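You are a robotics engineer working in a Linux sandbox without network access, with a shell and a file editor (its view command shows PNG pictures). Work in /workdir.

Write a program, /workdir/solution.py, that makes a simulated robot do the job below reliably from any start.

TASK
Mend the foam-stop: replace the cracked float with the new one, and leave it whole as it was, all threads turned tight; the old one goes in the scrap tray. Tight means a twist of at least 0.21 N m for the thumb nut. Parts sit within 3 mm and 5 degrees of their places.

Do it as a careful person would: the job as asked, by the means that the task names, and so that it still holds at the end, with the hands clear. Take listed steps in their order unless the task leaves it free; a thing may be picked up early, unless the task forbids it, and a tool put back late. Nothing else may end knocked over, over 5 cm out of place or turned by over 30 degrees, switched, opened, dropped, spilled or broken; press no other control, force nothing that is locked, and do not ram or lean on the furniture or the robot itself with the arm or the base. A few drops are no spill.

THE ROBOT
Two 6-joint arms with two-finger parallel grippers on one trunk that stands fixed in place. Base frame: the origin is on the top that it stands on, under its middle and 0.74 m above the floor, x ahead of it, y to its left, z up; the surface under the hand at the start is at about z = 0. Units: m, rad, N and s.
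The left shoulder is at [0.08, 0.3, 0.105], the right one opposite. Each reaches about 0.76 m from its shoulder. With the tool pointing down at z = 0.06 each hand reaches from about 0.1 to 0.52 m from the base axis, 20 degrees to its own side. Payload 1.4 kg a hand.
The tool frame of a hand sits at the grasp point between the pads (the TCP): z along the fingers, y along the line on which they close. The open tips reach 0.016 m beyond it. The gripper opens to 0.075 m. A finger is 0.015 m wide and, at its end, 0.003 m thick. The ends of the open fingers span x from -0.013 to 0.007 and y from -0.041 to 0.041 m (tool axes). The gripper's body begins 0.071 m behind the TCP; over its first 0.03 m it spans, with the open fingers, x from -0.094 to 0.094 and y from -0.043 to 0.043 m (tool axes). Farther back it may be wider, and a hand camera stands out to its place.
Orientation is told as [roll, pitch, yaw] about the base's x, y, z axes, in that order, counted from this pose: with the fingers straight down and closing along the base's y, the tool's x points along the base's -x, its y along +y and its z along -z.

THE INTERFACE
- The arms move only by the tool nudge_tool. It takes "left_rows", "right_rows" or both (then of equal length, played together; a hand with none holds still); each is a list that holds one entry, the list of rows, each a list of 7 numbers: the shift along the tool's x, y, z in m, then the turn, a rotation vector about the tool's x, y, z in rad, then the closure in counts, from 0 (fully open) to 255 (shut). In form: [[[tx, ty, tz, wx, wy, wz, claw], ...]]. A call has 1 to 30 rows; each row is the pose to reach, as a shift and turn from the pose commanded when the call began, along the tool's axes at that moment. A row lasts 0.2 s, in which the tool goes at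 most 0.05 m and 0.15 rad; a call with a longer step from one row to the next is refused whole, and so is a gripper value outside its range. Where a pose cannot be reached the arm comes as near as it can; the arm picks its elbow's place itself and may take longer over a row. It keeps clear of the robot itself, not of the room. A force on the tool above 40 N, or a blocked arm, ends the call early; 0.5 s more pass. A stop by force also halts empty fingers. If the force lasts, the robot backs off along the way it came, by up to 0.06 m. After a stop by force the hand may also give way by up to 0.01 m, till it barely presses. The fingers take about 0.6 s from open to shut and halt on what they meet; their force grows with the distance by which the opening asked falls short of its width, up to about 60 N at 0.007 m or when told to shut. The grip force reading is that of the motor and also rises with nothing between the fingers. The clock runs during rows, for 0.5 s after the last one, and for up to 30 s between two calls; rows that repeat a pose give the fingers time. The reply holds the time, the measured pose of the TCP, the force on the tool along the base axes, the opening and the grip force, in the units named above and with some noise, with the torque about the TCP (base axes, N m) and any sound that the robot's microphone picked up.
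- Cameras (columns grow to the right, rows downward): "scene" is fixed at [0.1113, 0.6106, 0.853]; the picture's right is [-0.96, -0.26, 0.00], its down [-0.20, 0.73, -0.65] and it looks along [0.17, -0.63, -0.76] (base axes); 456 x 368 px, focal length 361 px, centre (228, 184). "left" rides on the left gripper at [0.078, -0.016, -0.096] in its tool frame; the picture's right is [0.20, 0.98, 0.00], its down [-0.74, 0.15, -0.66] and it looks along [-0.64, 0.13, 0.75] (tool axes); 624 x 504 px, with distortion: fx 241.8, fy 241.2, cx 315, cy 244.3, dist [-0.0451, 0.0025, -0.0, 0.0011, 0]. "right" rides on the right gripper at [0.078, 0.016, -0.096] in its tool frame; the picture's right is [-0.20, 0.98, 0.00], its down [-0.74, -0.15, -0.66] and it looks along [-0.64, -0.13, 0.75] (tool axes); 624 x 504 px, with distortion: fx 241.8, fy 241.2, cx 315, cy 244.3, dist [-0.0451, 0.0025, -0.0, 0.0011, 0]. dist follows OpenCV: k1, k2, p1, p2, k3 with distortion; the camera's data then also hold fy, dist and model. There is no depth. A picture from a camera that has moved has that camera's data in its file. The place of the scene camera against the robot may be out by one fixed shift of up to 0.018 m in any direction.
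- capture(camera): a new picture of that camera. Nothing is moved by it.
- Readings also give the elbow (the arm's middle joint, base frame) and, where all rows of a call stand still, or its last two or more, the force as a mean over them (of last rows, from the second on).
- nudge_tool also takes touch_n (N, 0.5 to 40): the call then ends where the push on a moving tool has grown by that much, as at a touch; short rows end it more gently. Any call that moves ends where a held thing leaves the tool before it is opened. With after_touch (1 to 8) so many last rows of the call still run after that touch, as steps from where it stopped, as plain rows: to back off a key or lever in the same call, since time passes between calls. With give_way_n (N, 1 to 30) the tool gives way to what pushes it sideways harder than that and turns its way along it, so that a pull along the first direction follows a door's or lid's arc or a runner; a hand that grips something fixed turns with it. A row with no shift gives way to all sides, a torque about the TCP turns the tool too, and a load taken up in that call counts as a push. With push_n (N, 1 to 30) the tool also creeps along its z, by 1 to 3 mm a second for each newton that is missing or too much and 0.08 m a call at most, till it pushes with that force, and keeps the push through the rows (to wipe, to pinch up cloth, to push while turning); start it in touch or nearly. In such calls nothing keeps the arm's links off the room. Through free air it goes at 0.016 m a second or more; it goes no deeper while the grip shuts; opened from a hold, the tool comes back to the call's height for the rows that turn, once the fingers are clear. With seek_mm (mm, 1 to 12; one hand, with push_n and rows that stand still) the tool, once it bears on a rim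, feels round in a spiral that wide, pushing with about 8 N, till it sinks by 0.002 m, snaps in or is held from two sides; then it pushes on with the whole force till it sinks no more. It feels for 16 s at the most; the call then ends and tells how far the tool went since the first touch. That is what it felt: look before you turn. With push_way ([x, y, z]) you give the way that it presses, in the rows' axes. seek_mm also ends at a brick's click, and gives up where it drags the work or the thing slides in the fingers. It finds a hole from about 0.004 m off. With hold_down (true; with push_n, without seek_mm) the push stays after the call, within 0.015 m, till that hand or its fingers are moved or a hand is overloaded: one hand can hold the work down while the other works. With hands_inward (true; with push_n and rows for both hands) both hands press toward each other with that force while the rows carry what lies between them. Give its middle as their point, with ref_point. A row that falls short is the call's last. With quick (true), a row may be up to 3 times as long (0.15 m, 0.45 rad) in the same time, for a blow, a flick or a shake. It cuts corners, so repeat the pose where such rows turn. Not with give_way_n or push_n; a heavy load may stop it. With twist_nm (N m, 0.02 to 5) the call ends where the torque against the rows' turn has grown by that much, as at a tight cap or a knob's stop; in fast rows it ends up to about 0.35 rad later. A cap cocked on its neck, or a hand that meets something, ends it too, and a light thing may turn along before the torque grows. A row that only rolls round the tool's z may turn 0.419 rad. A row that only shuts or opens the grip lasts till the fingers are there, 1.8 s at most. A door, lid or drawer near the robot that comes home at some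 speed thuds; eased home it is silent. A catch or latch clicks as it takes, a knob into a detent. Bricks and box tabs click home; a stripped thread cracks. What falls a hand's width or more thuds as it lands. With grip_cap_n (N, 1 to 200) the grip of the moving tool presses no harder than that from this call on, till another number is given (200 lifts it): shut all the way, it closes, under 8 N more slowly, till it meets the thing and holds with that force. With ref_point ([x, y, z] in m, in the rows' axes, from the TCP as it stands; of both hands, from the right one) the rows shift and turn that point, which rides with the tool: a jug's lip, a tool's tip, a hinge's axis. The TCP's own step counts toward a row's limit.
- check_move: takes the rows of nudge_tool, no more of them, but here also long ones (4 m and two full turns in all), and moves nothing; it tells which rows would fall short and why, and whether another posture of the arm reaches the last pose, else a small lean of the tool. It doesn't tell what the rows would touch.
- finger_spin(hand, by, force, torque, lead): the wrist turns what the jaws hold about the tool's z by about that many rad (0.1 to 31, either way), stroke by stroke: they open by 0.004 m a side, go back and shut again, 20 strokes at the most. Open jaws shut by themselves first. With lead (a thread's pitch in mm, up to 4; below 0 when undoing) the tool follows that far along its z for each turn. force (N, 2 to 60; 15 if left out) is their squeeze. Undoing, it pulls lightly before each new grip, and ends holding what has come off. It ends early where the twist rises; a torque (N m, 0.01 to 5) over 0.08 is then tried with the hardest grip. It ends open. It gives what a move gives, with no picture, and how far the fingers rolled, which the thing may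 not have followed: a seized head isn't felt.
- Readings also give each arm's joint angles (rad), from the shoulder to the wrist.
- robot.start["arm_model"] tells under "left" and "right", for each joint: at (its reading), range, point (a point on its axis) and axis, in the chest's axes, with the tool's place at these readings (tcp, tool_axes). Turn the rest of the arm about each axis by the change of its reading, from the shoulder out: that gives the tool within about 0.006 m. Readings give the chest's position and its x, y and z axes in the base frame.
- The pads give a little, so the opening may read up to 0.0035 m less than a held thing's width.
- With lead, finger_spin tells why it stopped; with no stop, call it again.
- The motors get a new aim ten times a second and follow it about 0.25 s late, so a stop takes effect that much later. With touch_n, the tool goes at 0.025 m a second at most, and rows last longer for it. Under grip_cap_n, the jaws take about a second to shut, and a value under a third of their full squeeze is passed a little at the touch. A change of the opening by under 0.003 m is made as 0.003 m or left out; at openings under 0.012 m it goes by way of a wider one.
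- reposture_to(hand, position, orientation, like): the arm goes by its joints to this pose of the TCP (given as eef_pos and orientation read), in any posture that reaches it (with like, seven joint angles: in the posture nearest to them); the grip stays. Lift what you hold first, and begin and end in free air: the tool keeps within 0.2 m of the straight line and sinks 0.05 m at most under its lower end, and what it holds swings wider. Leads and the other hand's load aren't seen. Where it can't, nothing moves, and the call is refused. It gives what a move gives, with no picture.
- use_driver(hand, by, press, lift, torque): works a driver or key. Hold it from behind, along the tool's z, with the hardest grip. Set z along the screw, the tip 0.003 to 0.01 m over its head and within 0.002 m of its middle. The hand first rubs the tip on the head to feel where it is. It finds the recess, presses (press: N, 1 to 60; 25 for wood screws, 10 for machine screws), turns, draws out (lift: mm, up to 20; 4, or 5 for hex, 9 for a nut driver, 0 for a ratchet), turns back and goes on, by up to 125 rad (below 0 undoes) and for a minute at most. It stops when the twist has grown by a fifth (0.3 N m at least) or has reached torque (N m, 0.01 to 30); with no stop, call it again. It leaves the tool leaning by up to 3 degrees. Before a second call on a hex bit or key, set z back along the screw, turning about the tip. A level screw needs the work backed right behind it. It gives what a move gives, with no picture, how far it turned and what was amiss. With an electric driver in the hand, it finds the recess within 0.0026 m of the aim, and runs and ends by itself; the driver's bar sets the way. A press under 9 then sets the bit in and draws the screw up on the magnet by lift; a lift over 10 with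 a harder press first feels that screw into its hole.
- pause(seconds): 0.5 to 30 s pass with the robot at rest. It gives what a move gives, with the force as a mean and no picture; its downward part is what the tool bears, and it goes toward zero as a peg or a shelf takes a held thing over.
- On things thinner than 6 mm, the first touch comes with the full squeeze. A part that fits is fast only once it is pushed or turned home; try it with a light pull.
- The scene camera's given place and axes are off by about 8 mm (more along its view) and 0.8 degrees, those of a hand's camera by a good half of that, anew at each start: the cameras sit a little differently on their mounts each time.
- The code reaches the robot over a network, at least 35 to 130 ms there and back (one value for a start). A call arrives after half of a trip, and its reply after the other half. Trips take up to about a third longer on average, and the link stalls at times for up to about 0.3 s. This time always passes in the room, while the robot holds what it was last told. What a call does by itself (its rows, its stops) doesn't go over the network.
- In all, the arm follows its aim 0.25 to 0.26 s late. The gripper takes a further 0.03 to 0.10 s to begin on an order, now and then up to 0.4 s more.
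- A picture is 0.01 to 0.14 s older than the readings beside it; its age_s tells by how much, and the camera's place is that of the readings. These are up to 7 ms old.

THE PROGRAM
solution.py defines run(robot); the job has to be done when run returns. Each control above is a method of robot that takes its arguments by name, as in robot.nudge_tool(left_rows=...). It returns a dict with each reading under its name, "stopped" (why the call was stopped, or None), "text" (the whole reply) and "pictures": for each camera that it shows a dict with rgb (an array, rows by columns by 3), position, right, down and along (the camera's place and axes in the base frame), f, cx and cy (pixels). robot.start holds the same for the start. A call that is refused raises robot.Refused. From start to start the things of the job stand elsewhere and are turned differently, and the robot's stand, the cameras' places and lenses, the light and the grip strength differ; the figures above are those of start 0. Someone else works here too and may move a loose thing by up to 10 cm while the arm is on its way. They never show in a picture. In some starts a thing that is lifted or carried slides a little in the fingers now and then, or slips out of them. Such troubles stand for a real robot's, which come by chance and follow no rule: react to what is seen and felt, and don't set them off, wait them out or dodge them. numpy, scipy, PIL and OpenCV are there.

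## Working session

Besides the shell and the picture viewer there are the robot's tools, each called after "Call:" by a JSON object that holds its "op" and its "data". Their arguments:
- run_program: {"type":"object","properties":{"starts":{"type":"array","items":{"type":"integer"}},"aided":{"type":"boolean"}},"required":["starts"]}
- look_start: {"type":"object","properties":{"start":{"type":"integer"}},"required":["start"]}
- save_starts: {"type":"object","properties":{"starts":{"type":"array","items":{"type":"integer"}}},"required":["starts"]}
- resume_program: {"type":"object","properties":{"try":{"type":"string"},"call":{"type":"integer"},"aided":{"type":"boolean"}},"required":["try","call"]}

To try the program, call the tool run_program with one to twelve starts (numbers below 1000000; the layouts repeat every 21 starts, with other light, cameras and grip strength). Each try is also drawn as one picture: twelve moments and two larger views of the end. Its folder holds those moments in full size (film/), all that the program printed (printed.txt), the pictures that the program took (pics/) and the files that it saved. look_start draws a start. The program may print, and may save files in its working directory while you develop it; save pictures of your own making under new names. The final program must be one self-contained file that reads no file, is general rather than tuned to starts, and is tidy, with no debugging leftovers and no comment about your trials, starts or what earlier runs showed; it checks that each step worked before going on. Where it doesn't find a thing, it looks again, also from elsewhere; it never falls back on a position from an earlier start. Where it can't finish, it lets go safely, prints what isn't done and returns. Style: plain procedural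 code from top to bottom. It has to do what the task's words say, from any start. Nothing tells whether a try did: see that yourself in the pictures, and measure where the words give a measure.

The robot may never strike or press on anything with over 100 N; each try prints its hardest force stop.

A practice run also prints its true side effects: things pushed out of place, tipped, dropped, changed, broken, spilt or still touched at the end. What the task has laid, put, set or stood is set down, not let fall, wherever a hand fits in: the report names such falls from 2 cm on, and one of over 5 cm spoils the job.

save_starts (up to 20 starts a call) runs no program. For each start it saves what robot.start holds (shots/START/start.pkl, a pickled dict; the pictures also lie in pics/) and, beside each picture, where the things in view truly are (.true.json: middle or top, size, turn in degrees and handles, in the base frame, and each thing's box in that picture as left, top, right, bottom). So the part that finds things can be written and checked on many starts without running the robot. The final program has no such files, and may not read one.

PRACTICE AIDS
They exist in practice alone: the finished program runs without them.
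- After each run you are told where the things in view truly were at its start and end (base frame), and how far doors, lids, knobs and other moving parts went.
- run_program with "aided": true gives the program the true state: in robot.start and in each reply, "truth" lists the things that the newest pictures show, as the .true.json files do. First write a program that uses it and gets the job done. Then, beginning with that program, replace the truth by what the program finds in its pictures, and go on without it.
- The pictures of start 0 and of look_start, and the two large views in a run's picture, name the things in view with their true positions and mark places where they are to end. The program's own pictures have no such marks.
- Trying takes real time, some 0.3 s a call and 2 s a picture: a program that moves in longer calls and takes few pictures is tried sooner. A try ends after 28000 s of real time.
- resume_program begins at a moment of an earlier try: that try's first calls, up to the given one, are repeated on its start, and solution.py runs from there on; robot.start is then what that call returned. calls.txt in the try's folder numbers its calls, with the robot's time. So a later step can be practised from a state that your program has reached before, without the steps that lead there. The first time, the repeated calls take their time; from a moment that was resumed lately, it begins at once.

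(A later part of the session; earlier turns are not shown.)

Call:
{"op": "run_program", "data": {"starts": [2,4,5,6,7,8,9,11,12,13,15,16], "aided": true}}

```text
start 2: the program ran to its end; ended at 133 s after 93 calls; force stops 0; side effects: fob nut is still touched; picture: runs/013_start2/film.png
truly, at the start (base frame, m): new float middle [0.363, -0.302, 0.02], turned 174.0 degrees; clear chamber middle [0.295, -0.152, 0.087], turned -90.0 degrees; chamber cover middle [0.295, -0.152, 0.136], turned -90.0 degrees; thumb nut middle [0.295, -0.152, 0.158], turned -90.0 degrees; cracked float middle [0.295, -0.152, 0.07], turned -90.0 degrees; scrap tray top [0.365, 0.315, 0.004], turned -61.0 degrees; scrap tray middle [0.365, 0.315, 0.015], turned -61.0 degrees; leaflet middle [0.534, -0.163, 0.133], turned -83.0 degrees; cup of pale blue paint middle [0.155, 0.128, 0.045], turned -78.0 degrees
truly, at the end (base frame, m): new float middle [0.363, -0.302, 0.02], turned 174.0 degrees; clear chamber middle [0.295, -0.152, 0.087], turned -91.0 degrees; chamber cover middle [0.295, -0.153, 0.137], turned -96.0 degrees; thumb nut middle [0.294, -0.152, 0.165], turned -152.0 degrees; cracked float middle [0.295, -0.152, 0.07], turned -90.0 degrees; scrap tray top [0.365, 0.315, 0.004], turned -61.0 degrees; scrap tray middle [0.365, 0.315, 0.015], turned -61.0 degrees; leaflet middle [0.534, -0.163, 0.133], turned -83.0 degrees; cup of pale blue paint middle [0.155, 0.128, 0.045], turned -78.0 degrees
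not done: GiveUp("the thumb nut isn't between the fingers")

start 4: the program ran to its end; ended at 437 s after 295 calls; force stops 0; side effects: none; picture: runs/013_start4/film.png
truly, at the start (base frame, m): new float middle [0.3, -0.364, 0.02], turned 73.0 degrees; clear chamber middle [0.295, -0.152, 0.087], turned -90.0 degrees; chamber cover middle [0.295, -0.152, 0.136], turned -90.0 degrees; thumb nut middle [0.295, -0.152, 0.158], turned -90.0 degrees; cracked float middle [0.295, -0.152, 0.07], turned -90.0 degrees; scrap tray top [0.354, 0.353, 0.004], turned -92.0 degrees; scrap tray middle [0.354, 0.353, 0.015], turned -92.0 degrees; leaflet middle [0.489, -0.011, 0.133], turned -84.0 degrees; cup of pale blue paint middle [0.155, 0.128, 0.045], turned -78.0 degrees
truly, at the end (base frame, m): new float middle [0.295, -0.152, 0.07], turned 121.0 degrees; clear chamber middle [0.296, -0.152, 0.087], turned -90.0 degrees; chamber cover middle [0.295, -0.152, 0.136], turned -90.0 degrees; thumb nut middle [0.295, -0.152, 0.158], turned 92.0 degrees; cracked float middle [0.359, 0.356, 0.024], turned -18.0 degrees; scrap tray top [0.354, 0.353, 0.004], turned -92.0 degrees; scrap tray middle [0.354, 0.353, 0.015], turned -92.0 degrees; cup of pale blue paint middle [0.155, 0.128, 0.045], turned -78.0 degrees; leaflet middle [0.489, -0.011, 0.133], turned -84.0 degrees
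done

start 5: the program ran to its end; ended at 304 s after 197 calls; force stops 0; side effects: none; picture: runs/013_start5/film.png
truly, at the start (base frame, m): new float middle [0.282, -0.24, 0.02], turned 80.0 degrees; clear chamber middle [0.295, -0.102, 0.087], turned -90.0 degrees; chamber cover middle [0.295, -0.102, 0.136], turned -90.0 degrees; thumb nut middle [0.295, -0.102, 0.158], turned -90.0 degrees; cracked float middle [0.295, -0.102, 0.07], turned -90.0 degrees; scrap tray top [0.431, 0.332, 0.004], turned -93.0 degrees; scrap tray middle [0.431, 0.332, 0.015], turned -93.0 degrees; leaflet middle [0.573, -0.162, 0.133], turned -82.0 degrees; cup of pale blue paint middle [0.155, 0.178, 0.045], turned -78.0 degrees
truly, at the end (base frame, m): new float middle [0.296, -0.102, 0.07], turned 105.0 degrees; clear chamber middle [0.173, -0.511, 0.045], turned 172.0 degrees; chamber cover middle [0.256, -0.442, 0.012], turned -168.0 degrees; thumb nut middle [0.299, -0.34, 0.01], turned 126.0 degrees; cracked float middle [0.433, 0.335, 0.024], turned -25.0 degrees; scrap tray top [0.431, 0.332, 0.004], turned -93.0 degrees; scrap tray middle [0.431, 0.332, 0.015], turned -93.0 degrees; cup of pale blue paint middle [0.155, 0.178, 0.045], turned -78.0 degrees
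not done: Lost()

start 6: the program ran to its end; ended at 304 s after 210 calls; force stops 0; side effects: none; picture: runs/013_start6/film.png
truly, at the start (base frame, m): new float middle [0.31, -0.034, 0.02], turned -97.0 degrees; clear chamber middle [0.295, -0.152, 0.087], turned -90.0 degrees; chamber cover middle [0.295, -0.152, 0.136], turned -90.0 degrees; thumb nut middle [0.295, -0.152, 0.158], turned -90.0 degrees; cracked float middle [0.295, -0.152, 0.07], turned -90.0 degrees; scrap tray top [0.425, 0.316, 0.004], turned -57.0 degrees; scrap tray middle [0.425, 0.316, 0.015], turned -57.0 degrees; leaflet middle [0.558, -0.14, 0.133], turned -100.0 degrees; cup of pale blue paint middle [0.155, 0.128, 0.045], turned -78.0 degrees
truly, at the end (base frame, m): new float middle [0.295, -0.151, 0.07], turned -42.0 degrees; clear chamber middle [0.296, -0.152, 0.087], turned -92.0 degrees; chamber cover middle [0.236, -0.443, 0.012], turned -155.0 degrees; thumb nut middle [0.288, -0.297, 0.01], turned 98.0 degrees; cracked float middle [0.429, 0.324, 0.024], turned -22.0 degrees; scrap tray top [0.425, 0.316, 0.004], turned -57.0 degrees; scrap tray middle [0.425, 0.316, 0.015], turned -57.0 degrees; cup of pale blue paint middle [0.155, 0.128, 0.045], turned -78.0 degrees; leaflet middle [0.558, -0.14, 0.133], turned -100.0 degrees
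not done: Lost()

start 7: the program ran to its end; ended at 462 s after 320 calls; force stops 0; side effects: none; picture: runs/013_start7/film.png
truly, at the start (base frame, m): new float middle [0.163, -0.421, 0.02], turned -44.0 degrees; clear chamber middle [0.295, -0.152, 0.087], turned -90.0 degrees; chamber cover middle [0.295, -0.152, 0.136], turned -90.0 degrees; thumb nut middle [0.295, -0.152, 0.158], turned -90.0 degrees; scrap tray top [0.427, 0.248, 0.004], turned -110.0 degrees; scrap tray middle [0.427, 0.248, 0.015], turned -110.0 degrees; leaflet middle [0.561, -0.25, 0.133], turned -74.0 degrees; cup of pale blue paint middle [0.155, 0.128, 0.045], turned -78.0 degrees
truly, at the end (base frame, m): clear chamber middle [0.295, -0.151, 0.087], turned -87.0 degrees; chamber cover middle [0.295, -0.151, 0.136], turned -58.0 degrees; thumb nut middle [0.295, -0.152, 0.158], turned 94.0 degrees; cracked float middle [0.43, 0.248, 0.024], turned -35.0 degrees; scrap tray top [0.427, 0.248, 0.004], turned -110.0 degrees; scrap tray middle [0.427, 0.248, 0.015], turned -110.0 degrees; cup of pale blue paint middle [0.155, 0.128, 0.045], turned -78.0 degrees; leaflet middle [0.561, -0.25, 0.133], turned -74.0 degrees
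done

start 8: the program ran to its end; ended at 276 s after 178 calls; force stops 0; side effects: none; picture: runs/013_start8/film.png
truly, at the start (base frame, m): new float middle [0.234, -0.341, 0.02], turned -135.0 degrees; clear chamber middle [0.295, -0.152, 0.087], turned -90.0 degrees; chamber cover middle [0.295, -0.152, 0.136], turned -90.0 degrees; thumb nut middle [0.295, -0.152, 0.158], turned -90.0 degrees; cracked float middle [0.295, -0.152, 0.07], turned -90.0 degrees; scrap tray top [0.417, 0.241, 0.004], turned -61.0 degrees; scrap tray middle [0.417, 0.241, 0.015], turned -61.0 degrees; leaflet middle [0.498, -0.121, 0.133], turned -75.0 degrees; cup of pale blue paint middle [0.155, 0.128, 0.045], turned -78.0 degrees
truly, at the end (base frame, m): new float middle [0.296, -0.151, 0.07], turned -60.0 degrees; clear chamber middle [0.063, -0.535, 0.045], turned 146.0 degrees; chamber cover middle [0.168, -0.513, 0.012], turned 168.0 degrees; thumb nut middle [0.252, -0.442, 0.01], turned 46.0 degrees; cracked float middle [0.418, 0.244, 0.024], turned -35.0 degrees; scrap tray top [0.417, 0.241, 0.004], turned -61.0 degrees; scrap tray middle [0.417, 0.241, 0.015], turned -61.0 degrees; cup of pale blue paint middle [0.155, 0.128, 0.045], turned -78.0 degrees; leaflet middle [0.498, -0.121, 0.133], turned -75.0 degrees
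not done: Lost()

start 9: the program ran to its end; ended at 446 s after 290 calls; force stops 0; side effects: none; picture: runs/013_start9/film.png
truly, at the start (base frame, m): new float middle [0.219, -0.28, 0.02], turned -73.0 degrees; clear chamber middle [0.295, -0.152, 0.087], turned -90.0 degrees; chamber cover middle [0.295, -0.152, 0.136], turned -90.0 degrees; thumb nut middle [0.295, -0.152, 0.158], turned -90.0 degrees; cracked float middle [0.295, -0.152, 0.07], turned -90.0 degrees; scrap tray top [0.338, 0.245, 0.004], turned -70.0 degrees; scrap tray middle [0.338, 0.245, 0.015], turned -70.0 degrees; cup of pale blue paint middle [0.155, 0.128, 0.045], turned -78.0 degrees; leaflet middle [0.564, -0.004, 0.133], turned -90.0 degrees
truly, at the end (base frame, m): new float middle [0.295, -0.152, 0.07], turned -18.0 degrees; clear chamber middle [0.294, -0.153, 0.087], turned -89.0 degrees; chamber cover middle [0.295, -0.152, 0.136], turned -84.0 degrees; thumb nut middle [0.295, -0.152, 0.158], turned 86.0 degrees; cracked float middle [0.343, 0.244, 0.024], turned -39.0 degrees; scrap tray top [0.338, 0.245, 0.004], turned -70.0 degrees; scrap tray middle [0.338, 0.245, 0.015], turned -70.0 degrees; cup of pale blue paint middle [0.155, 0.128, 0.045], turned -78.0 degrees; leaflet middle [0.564, -0.004, 0.133], turned -90.0 degrees
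done

start 11: the program ran to its end; ended at 223 s after 159 calls; force stops 0; side effects: none; picture: runs/013_start11/film.png
truly, at the start (base frame, m): new float middle [0.259, -0.266, 0.02], turned 111.0 degrees; clear chamber middle [0.295, -0.152, 0.087], turned -90.0 degrees; chamber cover middle [0.295, -0.152, 0.136], turned -90.0 degrees; thumb nut middle [0.295, -0.152, 0.158], turned -90.0 degrees; cracked float middle [0.295, -0.152, 0.07], turned -90.0 degrees; scrap tray top [0.385, 0.231, 0.004], turned -109.0 degrees; scrap tray middle [0.385, 0.231, 0.015], turned -109.0 degrees; cup of pale blue paint middle [0.155, 0.128, 0.045], turned -78.0 degrees; leaflet middle [0.614, -0.012, 0.133], turned -92.0 degrees
truly, at the end (base frame, m): new float middle [0.259, -0.266, 0.02], turned 111.0 degrees; clear chamber middle [0.295, -0.152, 0.087], turned -91.0 degrees; chamber cover middle [0.295, -0.152, 0.137], turned -99.0 degrees; thumb nut middle [0.486, -0.105, 0.01], turned -165.0 degrees; cracked float middle [0.295, -0.152, 0.07], turned -90.0 degrees; scrap tray top [0.385, 0.231, 0.004], turned -109.0 degrees; scrap tray middle [0.385, 0.231, 0.015], turned -109.0 degrees; cup of pale blue paint middle [0.155, 0.128, 0.045], turned -78.0 degrees; leaflet middle [0.614, -0.012, 0.133], turned -92.0 degrees
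not done: GiveUp("the thumb nut isn't between the fingers")

start 12: the program ran to its end; ended at 454 s after 298 calls; force stops 0; side effects: none; picture: runs/013_start12/film.png
truly, at the start (base frame, m): new float middle [0.183, -0.192, 0.02], turned 146.0 degrees; clear chamber middle [0.295, -0.152, 0.087], turned -90.0 degrees; chamber cover middle [0.295, -0.152, 0.136], turned -90.0 degrees; thumb nut middle [0.295, -0.152, 0.158], turned -90.0 degrees; cracked float middle [0.295, -0.152, 0.07], turned -90.0 degrees; scrap tray top [0.366, 0.28, 0.004], turned -82.0 degrees; scrap tray middle [0.366, 0.28, 0.015], turned -82.0 degrees; leaflet middle [0.54, -0.194, 0.133], turned -94.0 degrees; cup of pale blue paint middle [0.155, 0.128, 0.045], turned -78.0 degrees
truly, at the end (base frame, m): new float middle [0.296, -0.152, 0.07], turned 167.0 degrees; clear chamber middle [0.294, -0.152, 0.087], turned -91.0 degrees; chamber cover middle [0.295, -0.152, 0.136], turned -88.0 degrees; thumb nut middle [0.295, -0.152, 0.158], turned 93.0 degrees; cracked float middle [0.372, 0.281, 0.024], turned -31.0 degrees; scrap tray top [0.366, 0.28, 0.004], turned -82.0 degrees; scrap tray middle [0.366, 0.28, 0.015], turned -82.0 degrees; cup of pale blue paint middle [0.155, 0.128, 0.045], turned -78.0 degrees; leaflet middle [0.54, -0.194, 0.133], turned -94.0 degrees
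done

start 13: the program ran to its end; ended at 167 s after 113 calls; force stops 0; side effects: none; picture: runs/013_start13/film.png
truly, at the start (base frame, m): new float middle [0.19, -0.186, 0.02], turned 128.0 degrees; clear chamber middle [0.295, -0.152, 0.087], turned -90.0 degrees; chamber cover middle [0.295, -0.152, 0.136], turned -90.0 degrees; thumb nut middle [0.295, -0.152, 0.158], turned -90.0 degrees; cracked float middle [0.295, -0.152, 0.07], turned -90.0 degrees; scrap tray top [0.353, 0.297, 0.004], turned -88.0 degrees; leaflet middle [0.491, -0.242, 0.133], turned -101.0 degrees; scrap tray middle [0.353, 0.297, 0.015], turned -88.0 degrees; cup of pale blue paint middle [0.155, 0.128, 0.045], turned -78.0 degrees
truly, at the end (base frame, m): new float middle [0.19, -0.186, 0.02], turned 128.0 degrees; clear chamber middle [0.605, -0.706, 0.027], turned 144.0 degrees; chamber cover middle [0.271, -0.406, 0.012], turned -142.0 degrees; thumb nut middle [0.3, -0.297, 0.01], turned 97.0 degrees; cracked float middle [0.295, -0.152, 0.07], turned -90.0 degrees; scrap tray top [0.353, 0.297, 0.004], turned -88.0 degrees; scrap tray middle [0.353, 0.297, 0.015], turned -88.0 degrees; leaflet middle [0.491, -0.242, 0.133], turned -101.0 degrees; cup of pale blue paint middle [0.155, 0.128, 0.045], turned -78.0 degrees
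not done: Lost()

start 15: the program ran to its end; ended at 122 s after 81 calls; force stops 0; side effects: none; picture: runs/013_start15/film.png
truly, at the start (base frame, m): new float middle [0.331, -0.439, 0.02], turned 148.0 degrees; clear chamber middle [0.295, -0.152, 0.087], turned -90.0 degrees; chamber cover middle [0.295, -0.152, 0.136], turned -90.0 degrees; thumb nut middle [0.295, -0.152, 0.158], turned -90.0 degrees; cracked float middle [0.295, -0.152, 0.07], turned -90.0 degrees; scrap tray top [0.461, 0.326, 0.004], turned -86.0 degrees; scrap tray middle [0.461, 0.326, 0.015], turned -86.0 degrees; leaflet middle [0.544, -0.193, 0.133], turned -77.0 degrees; cup of pale blue paint middle [0.155, 0.128, 0.045], turned -78.0 degrees
truly, at the end (base frame, m): new float middle [0.331, -0.439, 0.02], turned 148.0 degrees; clear chamber middle [0.295, -0.152, 0.087], turned -90.0 degrees; chamber cover middle [0.295, -0.152, 0.137], turned -90.0 degrees; thumb nut middle [0.282, -0.5, 0.01], turned 41.0 degrees; cracked float middle [0.295, -0.152, 0.07], turned -90.0 degrees; scrap tray top [0.461, 0.326, 0.004], turned -86.0 degrees; scrap tray middle [0.461, 0.326, 0.015], turned -86.0 degrees; cup of pale blue paint middle [0.155, 0.128, 0.045], turned -78.0 degrees; leaflet middle [0.544, -0.193, 0.133], turned -77.0 degrees
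not done: Lost()

start 16: the program ran to its end; ended at 484 s after 340 calls; force stops 0; side effects: none; picture: runs/013_start16/film.png
truly, at the start (base frame, m): new float middle [0.189, -0.253, 0.02], turned -115.0 degrees; clear chamber middle [0.245, -0.152, 0.087], turned -90.0 degrees; chamber cover middle [0.245, -0.152, 0.136], turned -90.0 degrees; thumb nut middle [0.245, -0.152, 0.158], turned -90.0 degrees; cracked float middle [0.245, -0.152, 0.07], turned -90.0 degrees; scrap tray top [0.423, 0.302, 0.004], turned -96.0 degrees; scrap tray middle [0.423, 0.302, 0.015], turned -96.0 degrees; leaflet middle [0.426, -0.248, 0.133], turned -93.0 degrees; cup of pale blue paint middle [0.105, 0.128, 0.045], turned -78.0 degrees
truly, at the end (base frame, m): new float middle [0.245, -0.151, 0.07], turned -67.0 degrees; clear chamber middle [0.245, -0.152, 0.087], turned -81.0 degrees; chamber cover middle [0.245, -0.153, 0.136], turned 27.0 degrees; thumb nut middle [0.245, -0.152, 0.158], turned 77.0 degrees; cracked float middle [0.433, 0.303, 0.024], turned -19.0 degrees; scrap tray top [0.423, 0.302, 0.004], turned -96.0 degrees; scrap tray middle [0.423, 0.302, 0.015], turned -96.0 degrees; leaflet middle [0.426, -0.248, 0.133], turned -93.0 degrees; cup of pale blue paint middle [0.105, 0.128, 0.045], turned -78.0 degrees
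done
```

```bash
cd /workdir/runs; for s in 2 11 15; do echo "=== $s"; grep -v "^  fit" 013_start$s/log.txt | cut -c1-260 | tail -32; done
```

```text
=== 2
right unit [ 285.1  -158.87    0.  ] dq [ 0.04  0.1   0.17  3.    2.43 -1.59] cam [ 1.25  2.2  -6.54] [ 0.42  0.46 -0.02]
  found new float [ 347.76 -311.12    0.38]
     TRUE new float [0.363, -0.302, 0.02] yaw 174.0 tilt 0
KEPT found t 19.3
t=30 stroke 1.89..-1.90 right [ 285.37 -160.31  169.38] tilt 1.2 y_z 1.2 open 0.0302 grip 52.2 F [-2.3, -1.0, 1.2] M [0.46, -0.27, 0.01] None
t=39 stroke 1.89..-1.89 right [ 285.11 -159.77  168.78] tilt 0.6 y_z 0.6 open 0.0312 grip 23.9 F [0.4, 0.8, 0.6] M [-0.11, 0.2, -0.03] None
t=47 stroke 1.89..-1.90 right [ 285.65 -160.48  169.54] tilt 0.6 y_z 0.6 open 0.0308 grip 24.3 F [0.8, 1.9, 2.0] M [-0.19, 0.2, -0.04] None
t=54 stroke 1.90..-1.89 right [ 284.9  -159.63  168.01] tilt 1.2 y_z 1.2 open 0.0305 grip 24.1 F [0.3, 0.4, 0.2] M [0.23, -0.16, -0.03] None
t=62 stroke 1.89..-1.90 right [ 285.14 -160.05  168.32] tilt 0.6 y_z 0.6 open 0.0305 grip 24.9 F [0.4, 2.4, -0.1] M [-0.1, 0.11, -0.06] None
t=69 stroke 1.90..-1.89 right [ 284.92 -159.77  167.89] tilt 0.7 y_z 0.5 open 0.0305 grip 23.7 F [0.8, 0.8, 0.0] M [-0.1, 0.12, -0.05] None
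t=76 stroke 1.89..-1.89 right [ 284.25 -159.17  168.64] tilt 0.6 y_z 0.2 open 0.0306 grip 23.5 F [-1.3, -0.2, 0.9] M [0.02, 0.05, -0.04] None
t=84 stroke 1.89..-1.90 right [ 285.41 -160.15  169.46] tilt 0.7 y_z 0.5 open 0.0309 grip 23.8 F [-1.7, 1.3, -0.5] M [-0.11, 0.23, -0.01] None
t=91 stroke 1.89..-1.89 right [ 285.24 -159.75  168.91] tilt 0.6 y_z 0.4 open 0.0309 grip 23.8 F [-1.2, -0.8, 0.0] M [-0.02, 0.1, -0.06] None
t=98 stroke 1.90..-1.90 right [ 285.79 -160.42  169.35] tilt 0.5 y_z 0.5 open 0.0305 grip 25.2 F [-1.9, -1.3, -1.2] M [0.04, -0.09, -0.05] None
t=107 stroke 1.89..-1.89 right [ 285.45 -159.9   167.62] tilt 0.1 y_z 0.1 open 0.0307 grip 24.7 F [0.2, 1.6, 1.1] M [0.0, 0.04, -0.01] None
t=112 shut on thumb nut right [ 284.17 -158.17  173.36] tilt 9.0 y_z 0.5 open 0.0309 grip 23.3 F [-0.6, -1.2, -0.4] M [0.04, 0.02, -0.01] None
t=113 feel 193.3 right [ 284.25 -158.22  173.42] tilt 8.4 y_z 0.5 open 0.0309 grip 24.3 F [0.5, 0.4, -0.6] M [-0.15, 0.01, -0.03] stopped in row 4 (right hand): the force on the tool changed by as much as was asked; the commanded pose now lies on the row's lin
t=114 feel 174.4 right [ 283.97 -157.98  173.53] tilt 9.2 y_z 0.3 open 0.0309 grip 24.1 F [1.2, 0.4, 0.5] M [0.15, 0.23, -0.03] None
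t=124 stroke 1.89..-0.95 right [ 301.27 -138.36  168.95] tilt 5.2 y_z -2.5 open 0.0 grip 35.9 F [-1.2, -0.2, -1.1] M [-0.03, -0.01, 0.0] stopped in row 8 (right hand): the held thing left the tool; the commanded pose is now the measured one
     TEXT []
KEPT failed t 129.8
     TEXT []
scene [('new float', [0.363, -0.302, 0.02], 0), ('clear chamber', [0.295, -0.152, 0.087], 0), ('chamber cover', [0.295, -0.153, 0.137], 0), ('thumb nut', [0.294, -0.152, 0.165], 6), ('cracked float', [0.295, -0.152, 0.07], 0), ('scrap tray', [0.365, 0.315, 0.0
right [('new float', [0.363, -0.302, 0.02], 0), ('clear chamber', [0.295, -0.152, 0.087], 0), ('chamber cover', [0.295, -0.153, 0.137], 0), ('thumb nut', [0.294, -0.152, 0.165], 6), ('cracked float', [0.295, -0.152, 0.07], 0), ('scrap tray', [0.365, 0.315, 0.0
left [('new float', [0.363, -0.302, 0.02], 0), ('clear chamber', [0.295, -0.152, 0.087], 0), ('chamber cover', [0.295, -0.153, 0.137], 0), ('thumb nut', [0.294, -0.152, 0.165], 6), ('cracked float', [0.295, -0.152, 0.07], 0), ('scrap tray', [0.365, 0.315, 0.01
     TEXT []
scene [('new float', [0.363, -0.302, 0.02], 0), ('clear chamber', [0.295, -0.152, 0.087], 0), ('chamber cover', [0.295, -0.153, 0.137], 0), ('thumb nut', [0.294, -0.152, 0.165], 6), ('cracked float', [0.295, -0.152, 0.07], 0), ('scrap tray', [0.365, 0.315, 0.0
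right [('new float', [0.363, -0.302, 0.02], 0), ('clear chamber', [0.295, -0.152, 0.087], 0), ('chamber cover', [0.295, -0.153, 0.137], 0), ('thumb nut', [0.294, -0.152, 0.165], 6), ('cracked float', [0.295, -0.152, 0.07], 0), ('scrap tray', [0.365, 0.315, 0.0
left [('new float', [0.363, -0.302, 0.02], 0), ('clear chamber', [0.295, -0.152, 0.087], 0), ('chamber cover', [0.295, -0.153, 0.137], 0), ('thumb nut', [0.294, -0.152, 0.165], 6), ('cracked float', [0.295, -0.152, 0.07], 0), ('scrap tray', [0.365, 0.315, 0.01
=== 11
t=84 stroke 1.89..-1.90 right [ 281.25 -160.67  168.56] tilt 0.9 y_z 0.9 open 0.0305 grip 21.2 F [-2.2, 0.4, -0.8] M [0.08, 0.02, -0.02] None
t=93 stroke 1.90..-1.89 right [ 281.3  -160.45  170.93] tilt 0.3 y_z 0.3 open 0.0305 grip 21.9 F [0.4, 1.2, -0.5] M [0.08, 0.0, -0.04] None
t=101 stroke 1.90..-1.90 right [ 280.76 -160.12  169.48] tilt 1.0 y_z 1.0 open 0.0305 grip 20.3 F [-0.2, 1.2, 2.2] M [-0.09, 0.12, -0.01] None
t=108 stroke 1.90..-1.90 right [ 282.84 -161.34  170.63] tilt 0.6 y_z 0.6 open 0.0307 grip 21.1 F [0.1, 0.4, 0.1] M [0.0, 0.03, -0.02] None
t=114 shut on thumb nut right [ 278.41 -159.78  173.88] tilt 8.9 y_z 0.3 open 0.0312 grip 20.5 F [0.5, -0.1, 0.5] M [-0.08, 0.09, -0.05] None
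t=115 feel 193.9 right [ 278.57 -159.84  174.07] tilt 8.5 y_z 0.2 open 0.031 grip 22.3 F [0.8, 0.8, 1.0] M [0.03, 0.17, -0.01] stopped in row 3 (right hand): the force on the tool changed by as much as was asked; the commanded pose now lies on the row's line, 
t=116 feel 174.4 right [ 278.68 -159.85  173.81] tilt 9.0 y_z 0.2 open 0.031 grip 22.0 F [0.2, 0.0, -0.1] M [0.05, 0.16, 0.0] None
t=125 stroke 1.89..-1.90 right [ 279.71 -159.33  170.67] tilt 1.0 y_z 0.5 open 0.0302 grip 56.6 F [-0.7, 1.5, -0.3] M [0.02, 0.02, -0.01] None
t=133 stroke 1.89..-0.10 right [ 300.59 -153.88  169.93] tilt 4.1 y_z -1.1 open 0.0 grip 43.0 F [0.8, 0.6, -2.3] M [-0.02, -0.05, -0.01] stopped in row 6 (right hand): the held thing left the tool; the commanded pose is now the measured one
t=140 shut on thumb nut right [ 277.93 -160.24  173.79] tilt 9.0 y_z 0.3 open 0.031 grip 21.1 F [-1.9, 0.2, 0.4] M [-0.11, -0.11, 0.05] None
t=142 feel 193.8 right [ 278.26 -160.65  174.07] tilt 8.1 y_z 0.2 open 0.031 grip 20.9 F [0.2, 0.5, 0.7] M [0.08, -0.05, -0.02] stopped in row 4 (right hand): the force on the tool changed by as much as was asked; the commanded pose now lies on the row's line,
t=142 feel 174.3 right [ 278.01 -160.53  174.04] tilt 9.7 y_z 0.0 open 0.031 grip 20.7 F [2.1, 1.5, 1.0] M [0.01, 0.13, 0.06] None
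t=154 stroke 1.90..-0.55 right [ 298.86 -149.33  171.68] tilt 3.6 y_z -1.4 open 0.0 grip 38.1 F [0.2, 2.4, -1.4] M [-0.05, -0.04, -0.02] stopped in row 7 (right hand): the held thing left the tool; the commanded pose is now the measured one
t=162 stroke 1.92..-1.86 right [ 291.3  -167.62  170.68] tilt 2.3 y_z 1.6 open 0.0302 grip 56.3 F [4.6, -3.9, -1.1] M [-0.05, -0.04, 0.03] None
t=169 shut on thumb nut right [ 279.87 -159.43  174.98] tilt 8.7 y_z 0.0 open 0.0305 grip 21.0 F [-1.0, 0.6, 0.7] M [-0.14, -0.06, 0.04] None
t=170 feel 195.0 right [ 280.04 -159.62  174.97] tilt 8.4 y_z 0.0 open 0.0305 grip 20.6 F [-0.5, 0.0, 0.4] M [0.0, 0.02, 0.01] stopped in row 3 (right hand): the force on the tool changed by as much as was asked; the commanded pose now lies on the row's line, 
t=171 feel 174.4 right [ 279.38 -159.53  175.2 ] tilt 9.3 y_z -0.2 open 0.0305 grip 20.7 F [0.3, -0.1, -0.1] M [0.0, 0.01, -0.01] None
t=182 stroke 1.91..-1.85 right [ 281.74 -161.08  169.17] tilt 0.9 y_z 0.9 open 0.0305 grip 55.8 F [-0.4, 4.1, 1.5] M [-0.23, 0.1, -0.59] None
t=189 stroke 1.84..-1.89 right [ 281.97 -161.38  170.73] tilt 1.1 y_z 1.1 open 0.0305 grip 55.5 F [-2.1, 1.7, 0.1] M [0.02, 0.0, 0.03] None
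t=196 stroke 1.90..-0.36 right [ 303.78 -149.58  170.27] tilt 5.5 y_z -2.0 open 0.0 grip 43.7 F [1.0, 0.0, -1.2] M [-0.01, -0.01, -0.04] stopped in row 7 (right hand): the held thing left the tool; the commanded pose is now the measured one
t=203 stroke 1.90..-1.89 right [ 287.61 -160.63  176.16] tilt 1.7 y_z -1.1 open 0.0305 grip 56.1 F [-0.3, 0.4, 3.4] M [0.0, 0.01, -0.01] None
t=211 shut on thumb nut right [ 278.67 -159.17  173.98] tilt 9.3 y_z 0.1 open 0.0055 grip 21.3 F [-0.4, 0.6, 0.7] M [0.01, -0.03, 0.01] None
     TEXT []
KEPT failed t 219.6
     TEXT []
scene [('new float', [0.259, -0.266, 0.02], 0), ('clear chamber', [0.295, -0.152, 0.087], 0), ('chamber cover', [0.295, -0.152, 0.137], 0), ('thumb nut', [0.486, -0.105, 0.01], 0), ('cracked float', [0.295, -0.152, 0.07], 0), ('scrap tray', [0.385, 0.231, 0.01
right [('new float', [0.259, -0.266, 0.02], 0), ('clear chamber', [0.295, -0.152, 0.087], 0), ('chamber cover', [0.295, -0.152, 0.137], 0), ('thumb nut', [0.486, -0.105, 0.01], 0), ('cracked float', [0.295, -0.152, 0.07], 0), ('scrap tray', [0.385, 0.231, 0.01
left [('new float', [0.259, -0.266, 0.02], 0), ('clear chamber', [0.295, -0.152, 0.087], 0), ('chamber cover', [0.295, -0.152, 0.137], 0), ('thumb nut', [0.486, -0.105, 0.01], 0), ('cracked float', [0.295, -0.152, 0.07], 0), ('scrap tray', [0.385, 0.231, 0.015
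     TEXT []
scene [('new float', [0.259, -0.266, 0.02], 0), ('clear chamber', [0.295, -0.152, 0.087], 0), ('chamber cover', [0.295, -0.152, 0.137], 0), ('thumb nut', [0.486, -0.105, 0.01], 0), ('cracked float', [0.295, -0.152, 0.07], 0), ('scrap tray', [0.385, 0.231, 0.01
right [('new float', [0.259, -0.266, 0.02], 0), ('clear chamber', [0.295, -0.152, 0.087], 0), ('chamber cover', [0.295, -0.152, 0.137], 0), ('thumb nut', [0.486, -0.105, 0.01], 0), ('cracked float', [0.295, -0.152, 0.07], 0), ('scrap tray', [0.385, 0.231, 0.01
left [('new float', [0.259, -0.266, 0.02], 0), ('clear chamber', [0.295, -0.152, 0.087], 0), ('chamber cover', [0.295, -0.152, 0.137], 0), ('thumb nut', [0.486, -0.105, 0.01], 0), ('cracked float', [0.295, -0.152, 0.07], 0), ('scrap tray', [0.385, 0.231, 0.015
=== 15
  found new float [ 330.08 -448.76    0.31]
     TRUE new float [0.331, -0.439, 0.02] yaw 148.0 tilt 0
KEPT found t 17.4
t=26 stroke 1.90..-1.89 right [ 300.76 -159.73  169.29] tilt 0.9 y_z -0.1 open 0.0302 grip 57.5 F [1.4, 0.0, -0.1] M [-0.01, 0.3, -0.03] None
t=34 stroke 1.89..-1.89 right [ 301.42 -160.67  168.53] tilt 1.1 y_z 0.1 open 0.031 grip 21.6 F [2.9, 0.6, 0.4] M [-0.05, 0.17, -0.04] None
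t=43 stroke 1.89..-1.89 right [ 301.59 -160.36  168.78] tilt 0.6 y_z 0.5 open 0.0313 grip 21.5 F [0.1, -0.8, 0.0] M [0.06, 0.05, -0.04] None
t=51 stroke 1.88..-1.89 right [ 302.02 -161.05  168.2 ] tilt 0.7 y_z 0.3 open 0.031 grip 22.0 F [1.3, 0.7, 0.1] M [-0.01, 0.06, -0.05] None
t=58 stroke 1.88..-1.88 right [ 300.93 -159.98  169.39] tilt 1.1 y_z 0.0 open 0.0307 grip 22.3 F [0.7, 0.4, -0.1] M [-0.1, 0.16, -0.04] None
t=66 stroke 1.89..-1.88 right [ 300.87 -159.88  168.19] tilt 0.7 y_z 0.5 open 0.0304 grip 22.2 F [0.9, -0.9, -0.5] M [0.18, -0.11, -0.1] None
t=73 stroke 1.88..-1.89 right [ 301.47 -160.71  168.95] tilt 0.7 y_z 0.4 open 0.0307 grip 21.4 F [0.2, -1.6, 0.7] M [0.09, -0.1, -0.04] None
t=81 stroke 1.89..-1.89 right [ 301.62 -160.54  168.44] tilt 0.6 y_z -0.1 open 0.031 grip 21.3 F [1.5, -0.9, -0.8] M [-0.07, 0.16, -0.04] None
t=87 stroke 1.89..-1.89 right [ 301.26 -159.95  168.29] tilt 0.9 y_z -0.0 open 0.0313 grip 22.0 F [-1.1, -0.1, -0.2] M [0.01, 0.04, -0.01] None
t=94 stroke 1.89..-1.89 right [ 301.53 -160.96  168.91] tilt 0.7 y_z 0.0 open 0.031 grip 21.7 F [-0.5, -0.9, -3.2] M [-0.03, -0.01, -0.05] None
t=103 stroke 1.89..-1.89 right [ 301.62 -160.14  171.29] tilt 0.6 y_z -0.4 open 0.0304 grip 22.1 F [-1.2, -0.6, -0.4] M [-0.04, -0.04, -0.04] None
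t=108 shut on thumb nut right [ 300.3  -161.2   174.59] tilt 9.1 y_z 0.1 open 0.031 grip 22.4 F [-0.7, 0.0, 0.0] M [0.02, -0.04, 0.03] None
t=110 feel 194.6 right [ 300.7  -162.17  193.86] tilt 9.1 y_z 0.1 open 0.031 grip 22.3 F [-1.8, -0.1, -0.5] M [0.0, 0.0, -0.01] None
     TRUE thumb nut [0.295, -0.152, 0.183] yaw 124.0 tilt 0
     in hand shift [-0.92  0.23  0.85 -0.08  0.79 -0.  ]
     bare [ 294.9 -300.1    0. ] 290 0.04827586206896552 [-0.43  0.18]
t=119 STOPPED right [ 223.43 -464.7    84.75] tilt 9.9 y_z 0.5 open 0.0087 grip 0.0 F [2.0, -0.2, 1.0] M [-0.04, 0.01, 0.0] stopped in row 4 (right hand): the held thing left the tool; the commanded pose is now the measured one
t=119 LOST right [ 223.43 -464.7    84.75] tilt 9.9 y_z 0.5 open 0.0087 grip 0.0 F [2.0, -0.2, 1.0] M [-0.04, 0.01, 0.0] stopped in row 4 (right hand): the held thing left the tool; the commanded pose is now the measured one
     TEXT ['stopped in row 4 (right hand): the held thing left the tool; the commanded pose is now the measured one']
     TEXT ['stopped in row 4 (right hand): the held thing left the tool; the commanded pose is now the measured one']
KEPT failed t 118.7
     TEXT []
scene [('new float', [0.331, -0.439, 0.02], 0), ('clear chamber', [0.295, -0.152, 0.087], 0), ('chamber cover', [0.295, -0.152, 0.137], 0), ('thumb nut', [0.282, -0.5, 0.01], 180), ('cracked float', [0.295, -0.152, 0.07], 0), ('scrap tray', [0.461, 0.326, 0.01
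right [('new float', [0.331, -0.439, 0.02], 0), ('clear chamber', [0.295, -0.152, 0.087], 0), ('chamber cover', [0.295, -0.152, 0.137], 0), ('thumb nut', [0.282, -0.5, 0.01], 180), ('cracked float', [0.295, -0.152, 0.07], 0), ('scrap tray', [0.461, 0.326, 0.01
left [('new float', [0.331, -0.439, 0.02], 0), ('clear chamber', [0.295, -0.152, 0.087], 0), ('chamber cover', [0.295, -0.152, 0.137], 0), ('thumb nut', [0.282, -0.5, 0.01], 180), ('cracked float', [0.295, -0.152, 0.07], 0), ('scrap tray', [0.461, 0.326, 0.015
     TEXT []
scene [('new float', [0.331, -0.439, 0.02], 0), ('clear chamber', [0.295, -0.152, 0.087], 0), ('chamber cover', [0.295, -0.152, 0.137], 0), ('thumb nut', [0.282, -0.5, 0.01], 180), ('cracked float', [0.295, -0.152, 0.07], 0), ('scrap tray', [0.461, 0.326, 0.01
right [('new float', [0.331, -0.439, 0.02], 0), ('clear chamber', [0.295, -0.152, 0.087], 0), ('chamber cover', [0.295, -0.152, 0.137], 0), ('thumb nut', [0.282, -0.5, 0.01], 180), ('cracked float', [0.295, -0.152, 0.07], 0), ('scrap tray', [0.461, 0.326, 0.01
left [('new float', [0.331, -0.439, 0.02], 0), ('clear chamber', [0.295, -0.152, 0.087], 0), ('chamber cover', [0.295, -0.152, 0.137], 0), ('thumb nut', [0.282, -0.5, 0.01], 180), ('cracked float', [0.295, -0.152, 0.07], 0), ('scrap tray', [0.461, 0.326, 0.015
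```

```bash
cd /workdir/runs; for s in 5 6 8 13; do echo "=== $s"; grep -v "^  fit" 013_start$s/log.txt | cut -c1-330 | tail -24 | head -19; done
```

```text
=== 5
     off [-0.75 -0.07  0.23] None
     off [-0.19 -0.08 -0.47] None
t=280 feel 82.2 right [ 292.29 -104.82   86.72] tilt 30.0 y_z 0.9 open 0.0323 grip 21.6 F [-0.6, -0.6, 0.3] M [0.0, -0.03, 0.02] stopped in row 23 (right hand): the force on the tool changed by as much as was asked; the commanded pose now lies on the row's line, as far along as the tool got
t=281 feel 82.2 right [ 292.89 -105.63   86.42] tilt 30.0 y_z 0.9 open 0.0323 grip 20.7 F [-1.0, -0.2, 4.9] M [-0.03, -0.06, -0.06] None
     seated new float [-0.43 -0.81  0.75]
     TRUE new float [0.296, -0.102, 0.07] yaw 105.0 tilt 0
  turn 0.0 clear 0.04718212861751182
chamber seen at [ 163.01 -513.05   -0.39]
     TRUE clear chamber [0.174, -0.512, 0.045] yaw 169.0 tilt 0
t=295 feel 79.1 right [ 161.86 -509.51   79.04] tilt 25.3 y_z -0.1 open 0.075 grip 0.0 F [0.2, -0.6, -0.2] M [0.02, -0.01, 0.0] None
t=299 shut on chamber right [ 163.22 -512.33   80.03] tilt 25.2 y_z -0.1 open 0.0521 grip 21.5 F [1.4, 1.2, -0.1] M [0.01, -0.01, 0.01] None
t=300 STOPPED right [ 164.26 -512.06  164.84] tilt 25.5 y_z -0.1 open 0.0403 grip 0.1 F [0.1, 0.0, -0.4] M [0.0, -0.01, 0.02] stopped in row 5 (right hand): the held thing left the tool; the commanded pose is now the measured one
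t=300 LOST right [ 164.26 -512.06  164.84] tilt 25.5 y_z -0.1 open 0.0403 grip 0.1 F [0.1, 0.0, -0.4] M [0.0, -0.01, 0.02] stopped in row 5 (right hand): the held thing left the tool; the commanded pose is now the measured one
     TEXT ['stopped in row 5 (right hand): the held thing left the tool; the commanded pose is now the measured one']
     TEXT ['stopped in row 5 (right hand): the held thing left the tool; the commanded pose is now the measured one']
KEPT failed t 300.1
     TEXT []
scene [('new float', [0.296, -0.102, 0.07], 0), ('clear chamber', [0.173, -0.511, 0.045], 0), ('chamber cover', [0.256, -0.442, 0.012], 0), ('thumb nut', [0.299, -0.34, 0.01], 0), ('cracked float', [0.433, 0.335, 0.024], 0), ('scrap tray', [0.431, 0.332, 0.015], 0), ('cup of pale blue paint', [0.155, 0.178, 0.045], 0)]
right [('new float', [0.296, -0.102, 0.07], 0), ('clear chamber', [0.173, -0.511, 0.045], 0), ('chamber cover', [0.256, -0.442, 0.012], 0), ('thumb nut', [0.299, -0.34, 0.01], 0), ('cracked float', [0.433, 0.335, 0.024], 0), ('scrap tray', [0.431, 0.332, 0.015], 0), ('cup of pale blue paint', [0.155, 0.178, 0.045], 0)]
=== 6
     off [ 0.38 -2.2  -0.71] None
     off [-0.5   0.71  0.87] None
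     off [-0.56  0.24 -0.33] None
t=285 feel 118.5 right [ 298.87 -148.52  120.28] tilt 24.6 y_z 0.3 open 0.0517 grip 24.6 F [0.7, -0.1, -0.9] M [0.01, 0.0, 0.02] None
     seated chamber [ 0.43 -0.2   1.17]
     TRUE clear chamber [0.296, -0.152, 0.087] yaw -92.0 tilt 0
  turn 0.0 clear 0.037405820469822354
cover seen at [ 270.47 -402.86    0.98]
     TRUE chamber cover [0.263, -0.404, 0.012] yaw -151.0 tilt 0
t=296 feel 22.3 right [ 269.4  -400.6    22.23] tilt 15.1 y_z -0.0 open 0.0746 grip 0.1 F [0.2, -1.2, 0.8] M [0.04, -0.02, 0.02] None
t=298 shut on cover right [ 268.8  -401.44   21.62] tilt 15.0 y_z -0.1 open 0.0552 grip 23.8 F [0.6, 0.0, 0.3] M [0.01, 0.01, 0.0] None
t=300 STOPPED right [ 268.31 -402.68  132.18] tilt 14.7 y_z -0.2 open 0.0356 grip 0.0 F [0.1, -0.6, 0.2] M [0.01, -0.04, -0.01] stopped in row 6 (right hand): the held thing left the tool; the commanded pose is now the measured one
t=300 LOST right [ 268.31 -402.68  132.18] tilt 14.7 y_z -0.2 open 0.0356 grip 0.0 F [0.1, -0.6, 0.2] M [0.01, -0.04, -0.01] stopped in row 6 (right hand): the held thing left the tool; the commanded pose is now the measured one
     TEXT ['stopped in row 6 (right hand): the held thing left the tool; the commanded pose is now the measured one']
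     TEXT ['stopped in row 6 (right hand): the held thing left the tool; the commanded pose is now the measured one']
KEPT failed t 300.4
     TEXT []
scene [('new float', [0.295, -0.151, 0.07], 0), ('clear chamber', [0.296, -0.152, 0.087], 0), ('chamber cover', [0.236, -0.443, 0.012], 0), ('thumb nut', [0.288, -0.297, 0.01], 0), ('cracked float', [0.429, 0.324, 0.024], 0), ('scrap tray', [0.425, 0.316, 0.015], 0), ('cup of pale blue paint', [0.155, 0.128, 0.045], 0), ('leafle
right [('new float', [0.295, -0.151, 0.07], 0), ('clear chamber', [0.296, -0.152, 0.087], 0), ('chamber cover', [0.236, -0.443, 0.012], 0), ('thumb nut', [0.288, -0.297, 0.01], 0), ('cracked float', [0.429, 0.324, 0.024], 0), ('scrap tray', [0.425, 0.316, 0.015], 0), ('cup of pale blue paint', [0.155, 0.128, 0.045], 0), ('leafle
=== 8
     off [-1.55 -0.44 -1.88] None
     off [-0.2  -0.14  0.49] None
t=252 feel 82.2 right [ 290.62 -152.07   88.06] tilt 28.2 y_z 0.5 open 0.032 grip 26.0 F [-0.1, 0.0, 0.1] M [-0.03, 0.04, 0.01] stopped in row 23 (right hand): the force on the tool changed by as much as was asked; the commanded pose now lies on the row's line, as far along as the tool got
t=253 feel 82.2 right [ 290.42 -152.28   87.53] tilt 28.8 y_z 0.4 open 0.032 grip 26.3 F [-0.9, 0.8, -0.2] M [0.02, 0.04, 0.0] stopped in row 2 (right hand): the force on the tool changed by as much as was asked; the commanded pose now lies on the row's line, as far along as the tool got
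     seated new float [-0.73 -0.04  1.73]
     TRUE new float [0.296, -0.151, 0.07] yaw -60.0 tilt 0
  turn 0.0 clear 0.046138532011705854
chamber seen at [  57.7  -536.43   -0.5 ]
     TRUE clear chamber [0.063, -0.537, 0.045] yaw 146.0 tilt 0
t=267 feel 79.0 right [  57.01 -534.49   81.35] tilt 25.4 y_z -0.1 open 0.0751 grip 0.0 F [0.3, -0.5, 0.8] M [0.01, 0.0, 0.0] None
t=270 shut on chamber right [  57.44 -534.37   77.8 ] tilt 24.8 y_z -0.0 open 0.0517 grip 25.8 F [-0.1, 0.5, -0.8] M [0.0, 0.03, 0.0] None
t=272 STOPPED right [  58.67 -532.07  150.58] tilt 24.9 y_z -0.2 open 0.0313 grip 0.0 F [0.4, -1.1, -0.1] M [0.02, 0.04, 0.01] stopped in row 4 (right hand): the held thing left the tool; the commanded pose is now the measured one
t=272 LOST right [  58.67 -532.07  150.58] tilt 24.9 y_z -0.2 open 0.0313 grip 0.0 F [0.4, -1.1, -0.1] M [0.02, 0.04, 0.01] stopped in row 4 (right hand): the held thing left the tool; the commanded pose is now the measured one
     TEXT ['stopped in row 4 (right hand): the held thing left the tool; the commanded pose is now the measured one']
     TEXT ['stopped in row 4 (right hand): the held thing left the tool; the commanded pose is now the measured one']
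KEPT failed t 271.7
     TEXT []
scene [('new float', [0.296, -0.151, 0.07], 0), ('clear chamber', [0.063, -0.535, 0.045], 0), ('chamber cover', [0.168, -0.513, 0.012], 0), ('thumb nut', [0.252, -0.442, 0.01], 0), ('cracked float', [0.418, 0.244, 0.024], 0), ('scrap tray', [0.417, 0.241, 0.015], 0), ('cup of pale blue paint', [0.155, 0.128, 0.045], 0), ('leafle
right [('new float', [0.296, -0.151, 0.07], 0), ('clear chamber', [0.063, -0.535, 0.045], 0), ('chamber cover', [0.168, -0.513, 0.012], 0), ('thumb nut', [0.252, -0.442, 0.01], 0), ('cracked float', [0.418, 0.244, 0.024], 0), ('scrap tray', [0.417, 0.241, 0.015], 0), ('cup of pale blue paint', [0.155, 0.128, 0.045], 0), ('leafle
=== 13
     TRUE thumb nut [0.3, -0.297, 0.01] yaw 97.0 tilt 0
t=131 shut on cover right [ 293.46 -156.8   146.53] tilt 15.2 y_z 0.0 open 0.0552 grip 27.3 F [0.0, 0.0, 0.4] M [-0.03, -0.01, -0.02] None
t=134 feel 195.5 right [ 293.8  -158.31  194.33] tilt 15.0 y_z 0.0 open 0.0552 grip 26.2 F [0.1, -0.3, -0.7] M [-0.02, 0.0, -0.01] None
     TRUE chamber cover [0.295, -0.153, 0.184] yaw -90.0 tilt 0
     in hand shift [-1.25  0.68  0.38 -0.13  0.02 -0.  ]
     bare [ 269.49 -406.69    0.  ] 259 0.007722007722007722 [-0.4   0.15]
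t=141 feel 16.9 right [ 269.46 -405.24   22.27] tilt 15.4 y_z 0.1 open 0.0552 grip 26.3 F [0.4, 0.1, 0.4] M [-0.01, 0.03, 0.03] stopped in row 4 (right hand): the force on the tool changed by as much as was asked; the commanded pose now lies on the row's line, as far along as the tool got
     TRUE chamber cover [0.274, -0.402, 0.012] yaw -149.0 tilt 0
t=155 shut on chamber right [ 292.39 -156.49  120.96] tilt 25.0 y_z -0.0 open 0.0517 grip 21.6 F [-0.3, 1.0, 0.4] M [0.01, -0.03, 0.0] None
t=161 feel 253.0 right [ 291.74 -156.53  250.86] tilt 24.7 y_z -0.0 open 0.0517 grip 21.8 F [-0.1, 0.4, -1.2] M [0.0, 0.01, 0.0] None
     TRUE clear chamber [0.293, -0.152, 0.217] yaw -90.0 tilt 0
t=163 STOPPED right [ 296.61 -382.82  254.23] tilt 25.1 y_z 0.2 open 0.0398 grip 0.1 F [-0.5, 0.5, -0.3] M [0.04, 0.03, -0.03] stopped in row 9 (right hand): the held thing left the tool; the commanded pose is now the measured one
t=163 LOST right [ 296.61 -382.82  254.23] tilt 25.1 y_z 0.2 open 0.0398 grip 0.1 F [-0.5, 0.5, -0.3] M [0.04, 0.03, -0.03] stopped in row 9 (right hand): the held thing left the tool; the commanded pose is now the measured one
     TEXT ['heard: thud', 'stopped in row 9 (right hand): the held thing left the tool; the commanded pose is now the measured one']
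     TEXT ['heard: thud', 'stopped in row 9 (right hand): the held thing left the tool; the commanded pose is now the measured one']
KEPT failed t 163.4
     TEXT []
scene [('new float', [0.19, -0.186, 0.02], 0), ('clear chamber', [0.49, -0.624, 0.027], 90), ('thumb nut', [0.3, -0.297, 0.01], 0), ('cracked float', [0.295, -0.152, 0.07], 0), ('scrap tray', [0.353, 0.297, 0.015], 0), ('leaflet', [0.491, -0.242, 0.133], 0), ('cup of pale blue paint', [0.155, 0.128, 0.045], 0)]
right [('new float', [0.19, -0.186, 0.02], 0), ('clear chamber', [0.496, -0.629, 0.027], 90), ('chamber cover', [0.271, -0.406, 0.012], 0), ('thumb nut', [0.3, -0.297, 0.01], 0), ('cracked float', [0.295, -0.152, 0.07], 0), ('scrap tray', [0.353, 0.297, 0.015], 0), ('leaflet', [0.491, -0.242, 0.133], 0), ('cup of pale blue paint
```

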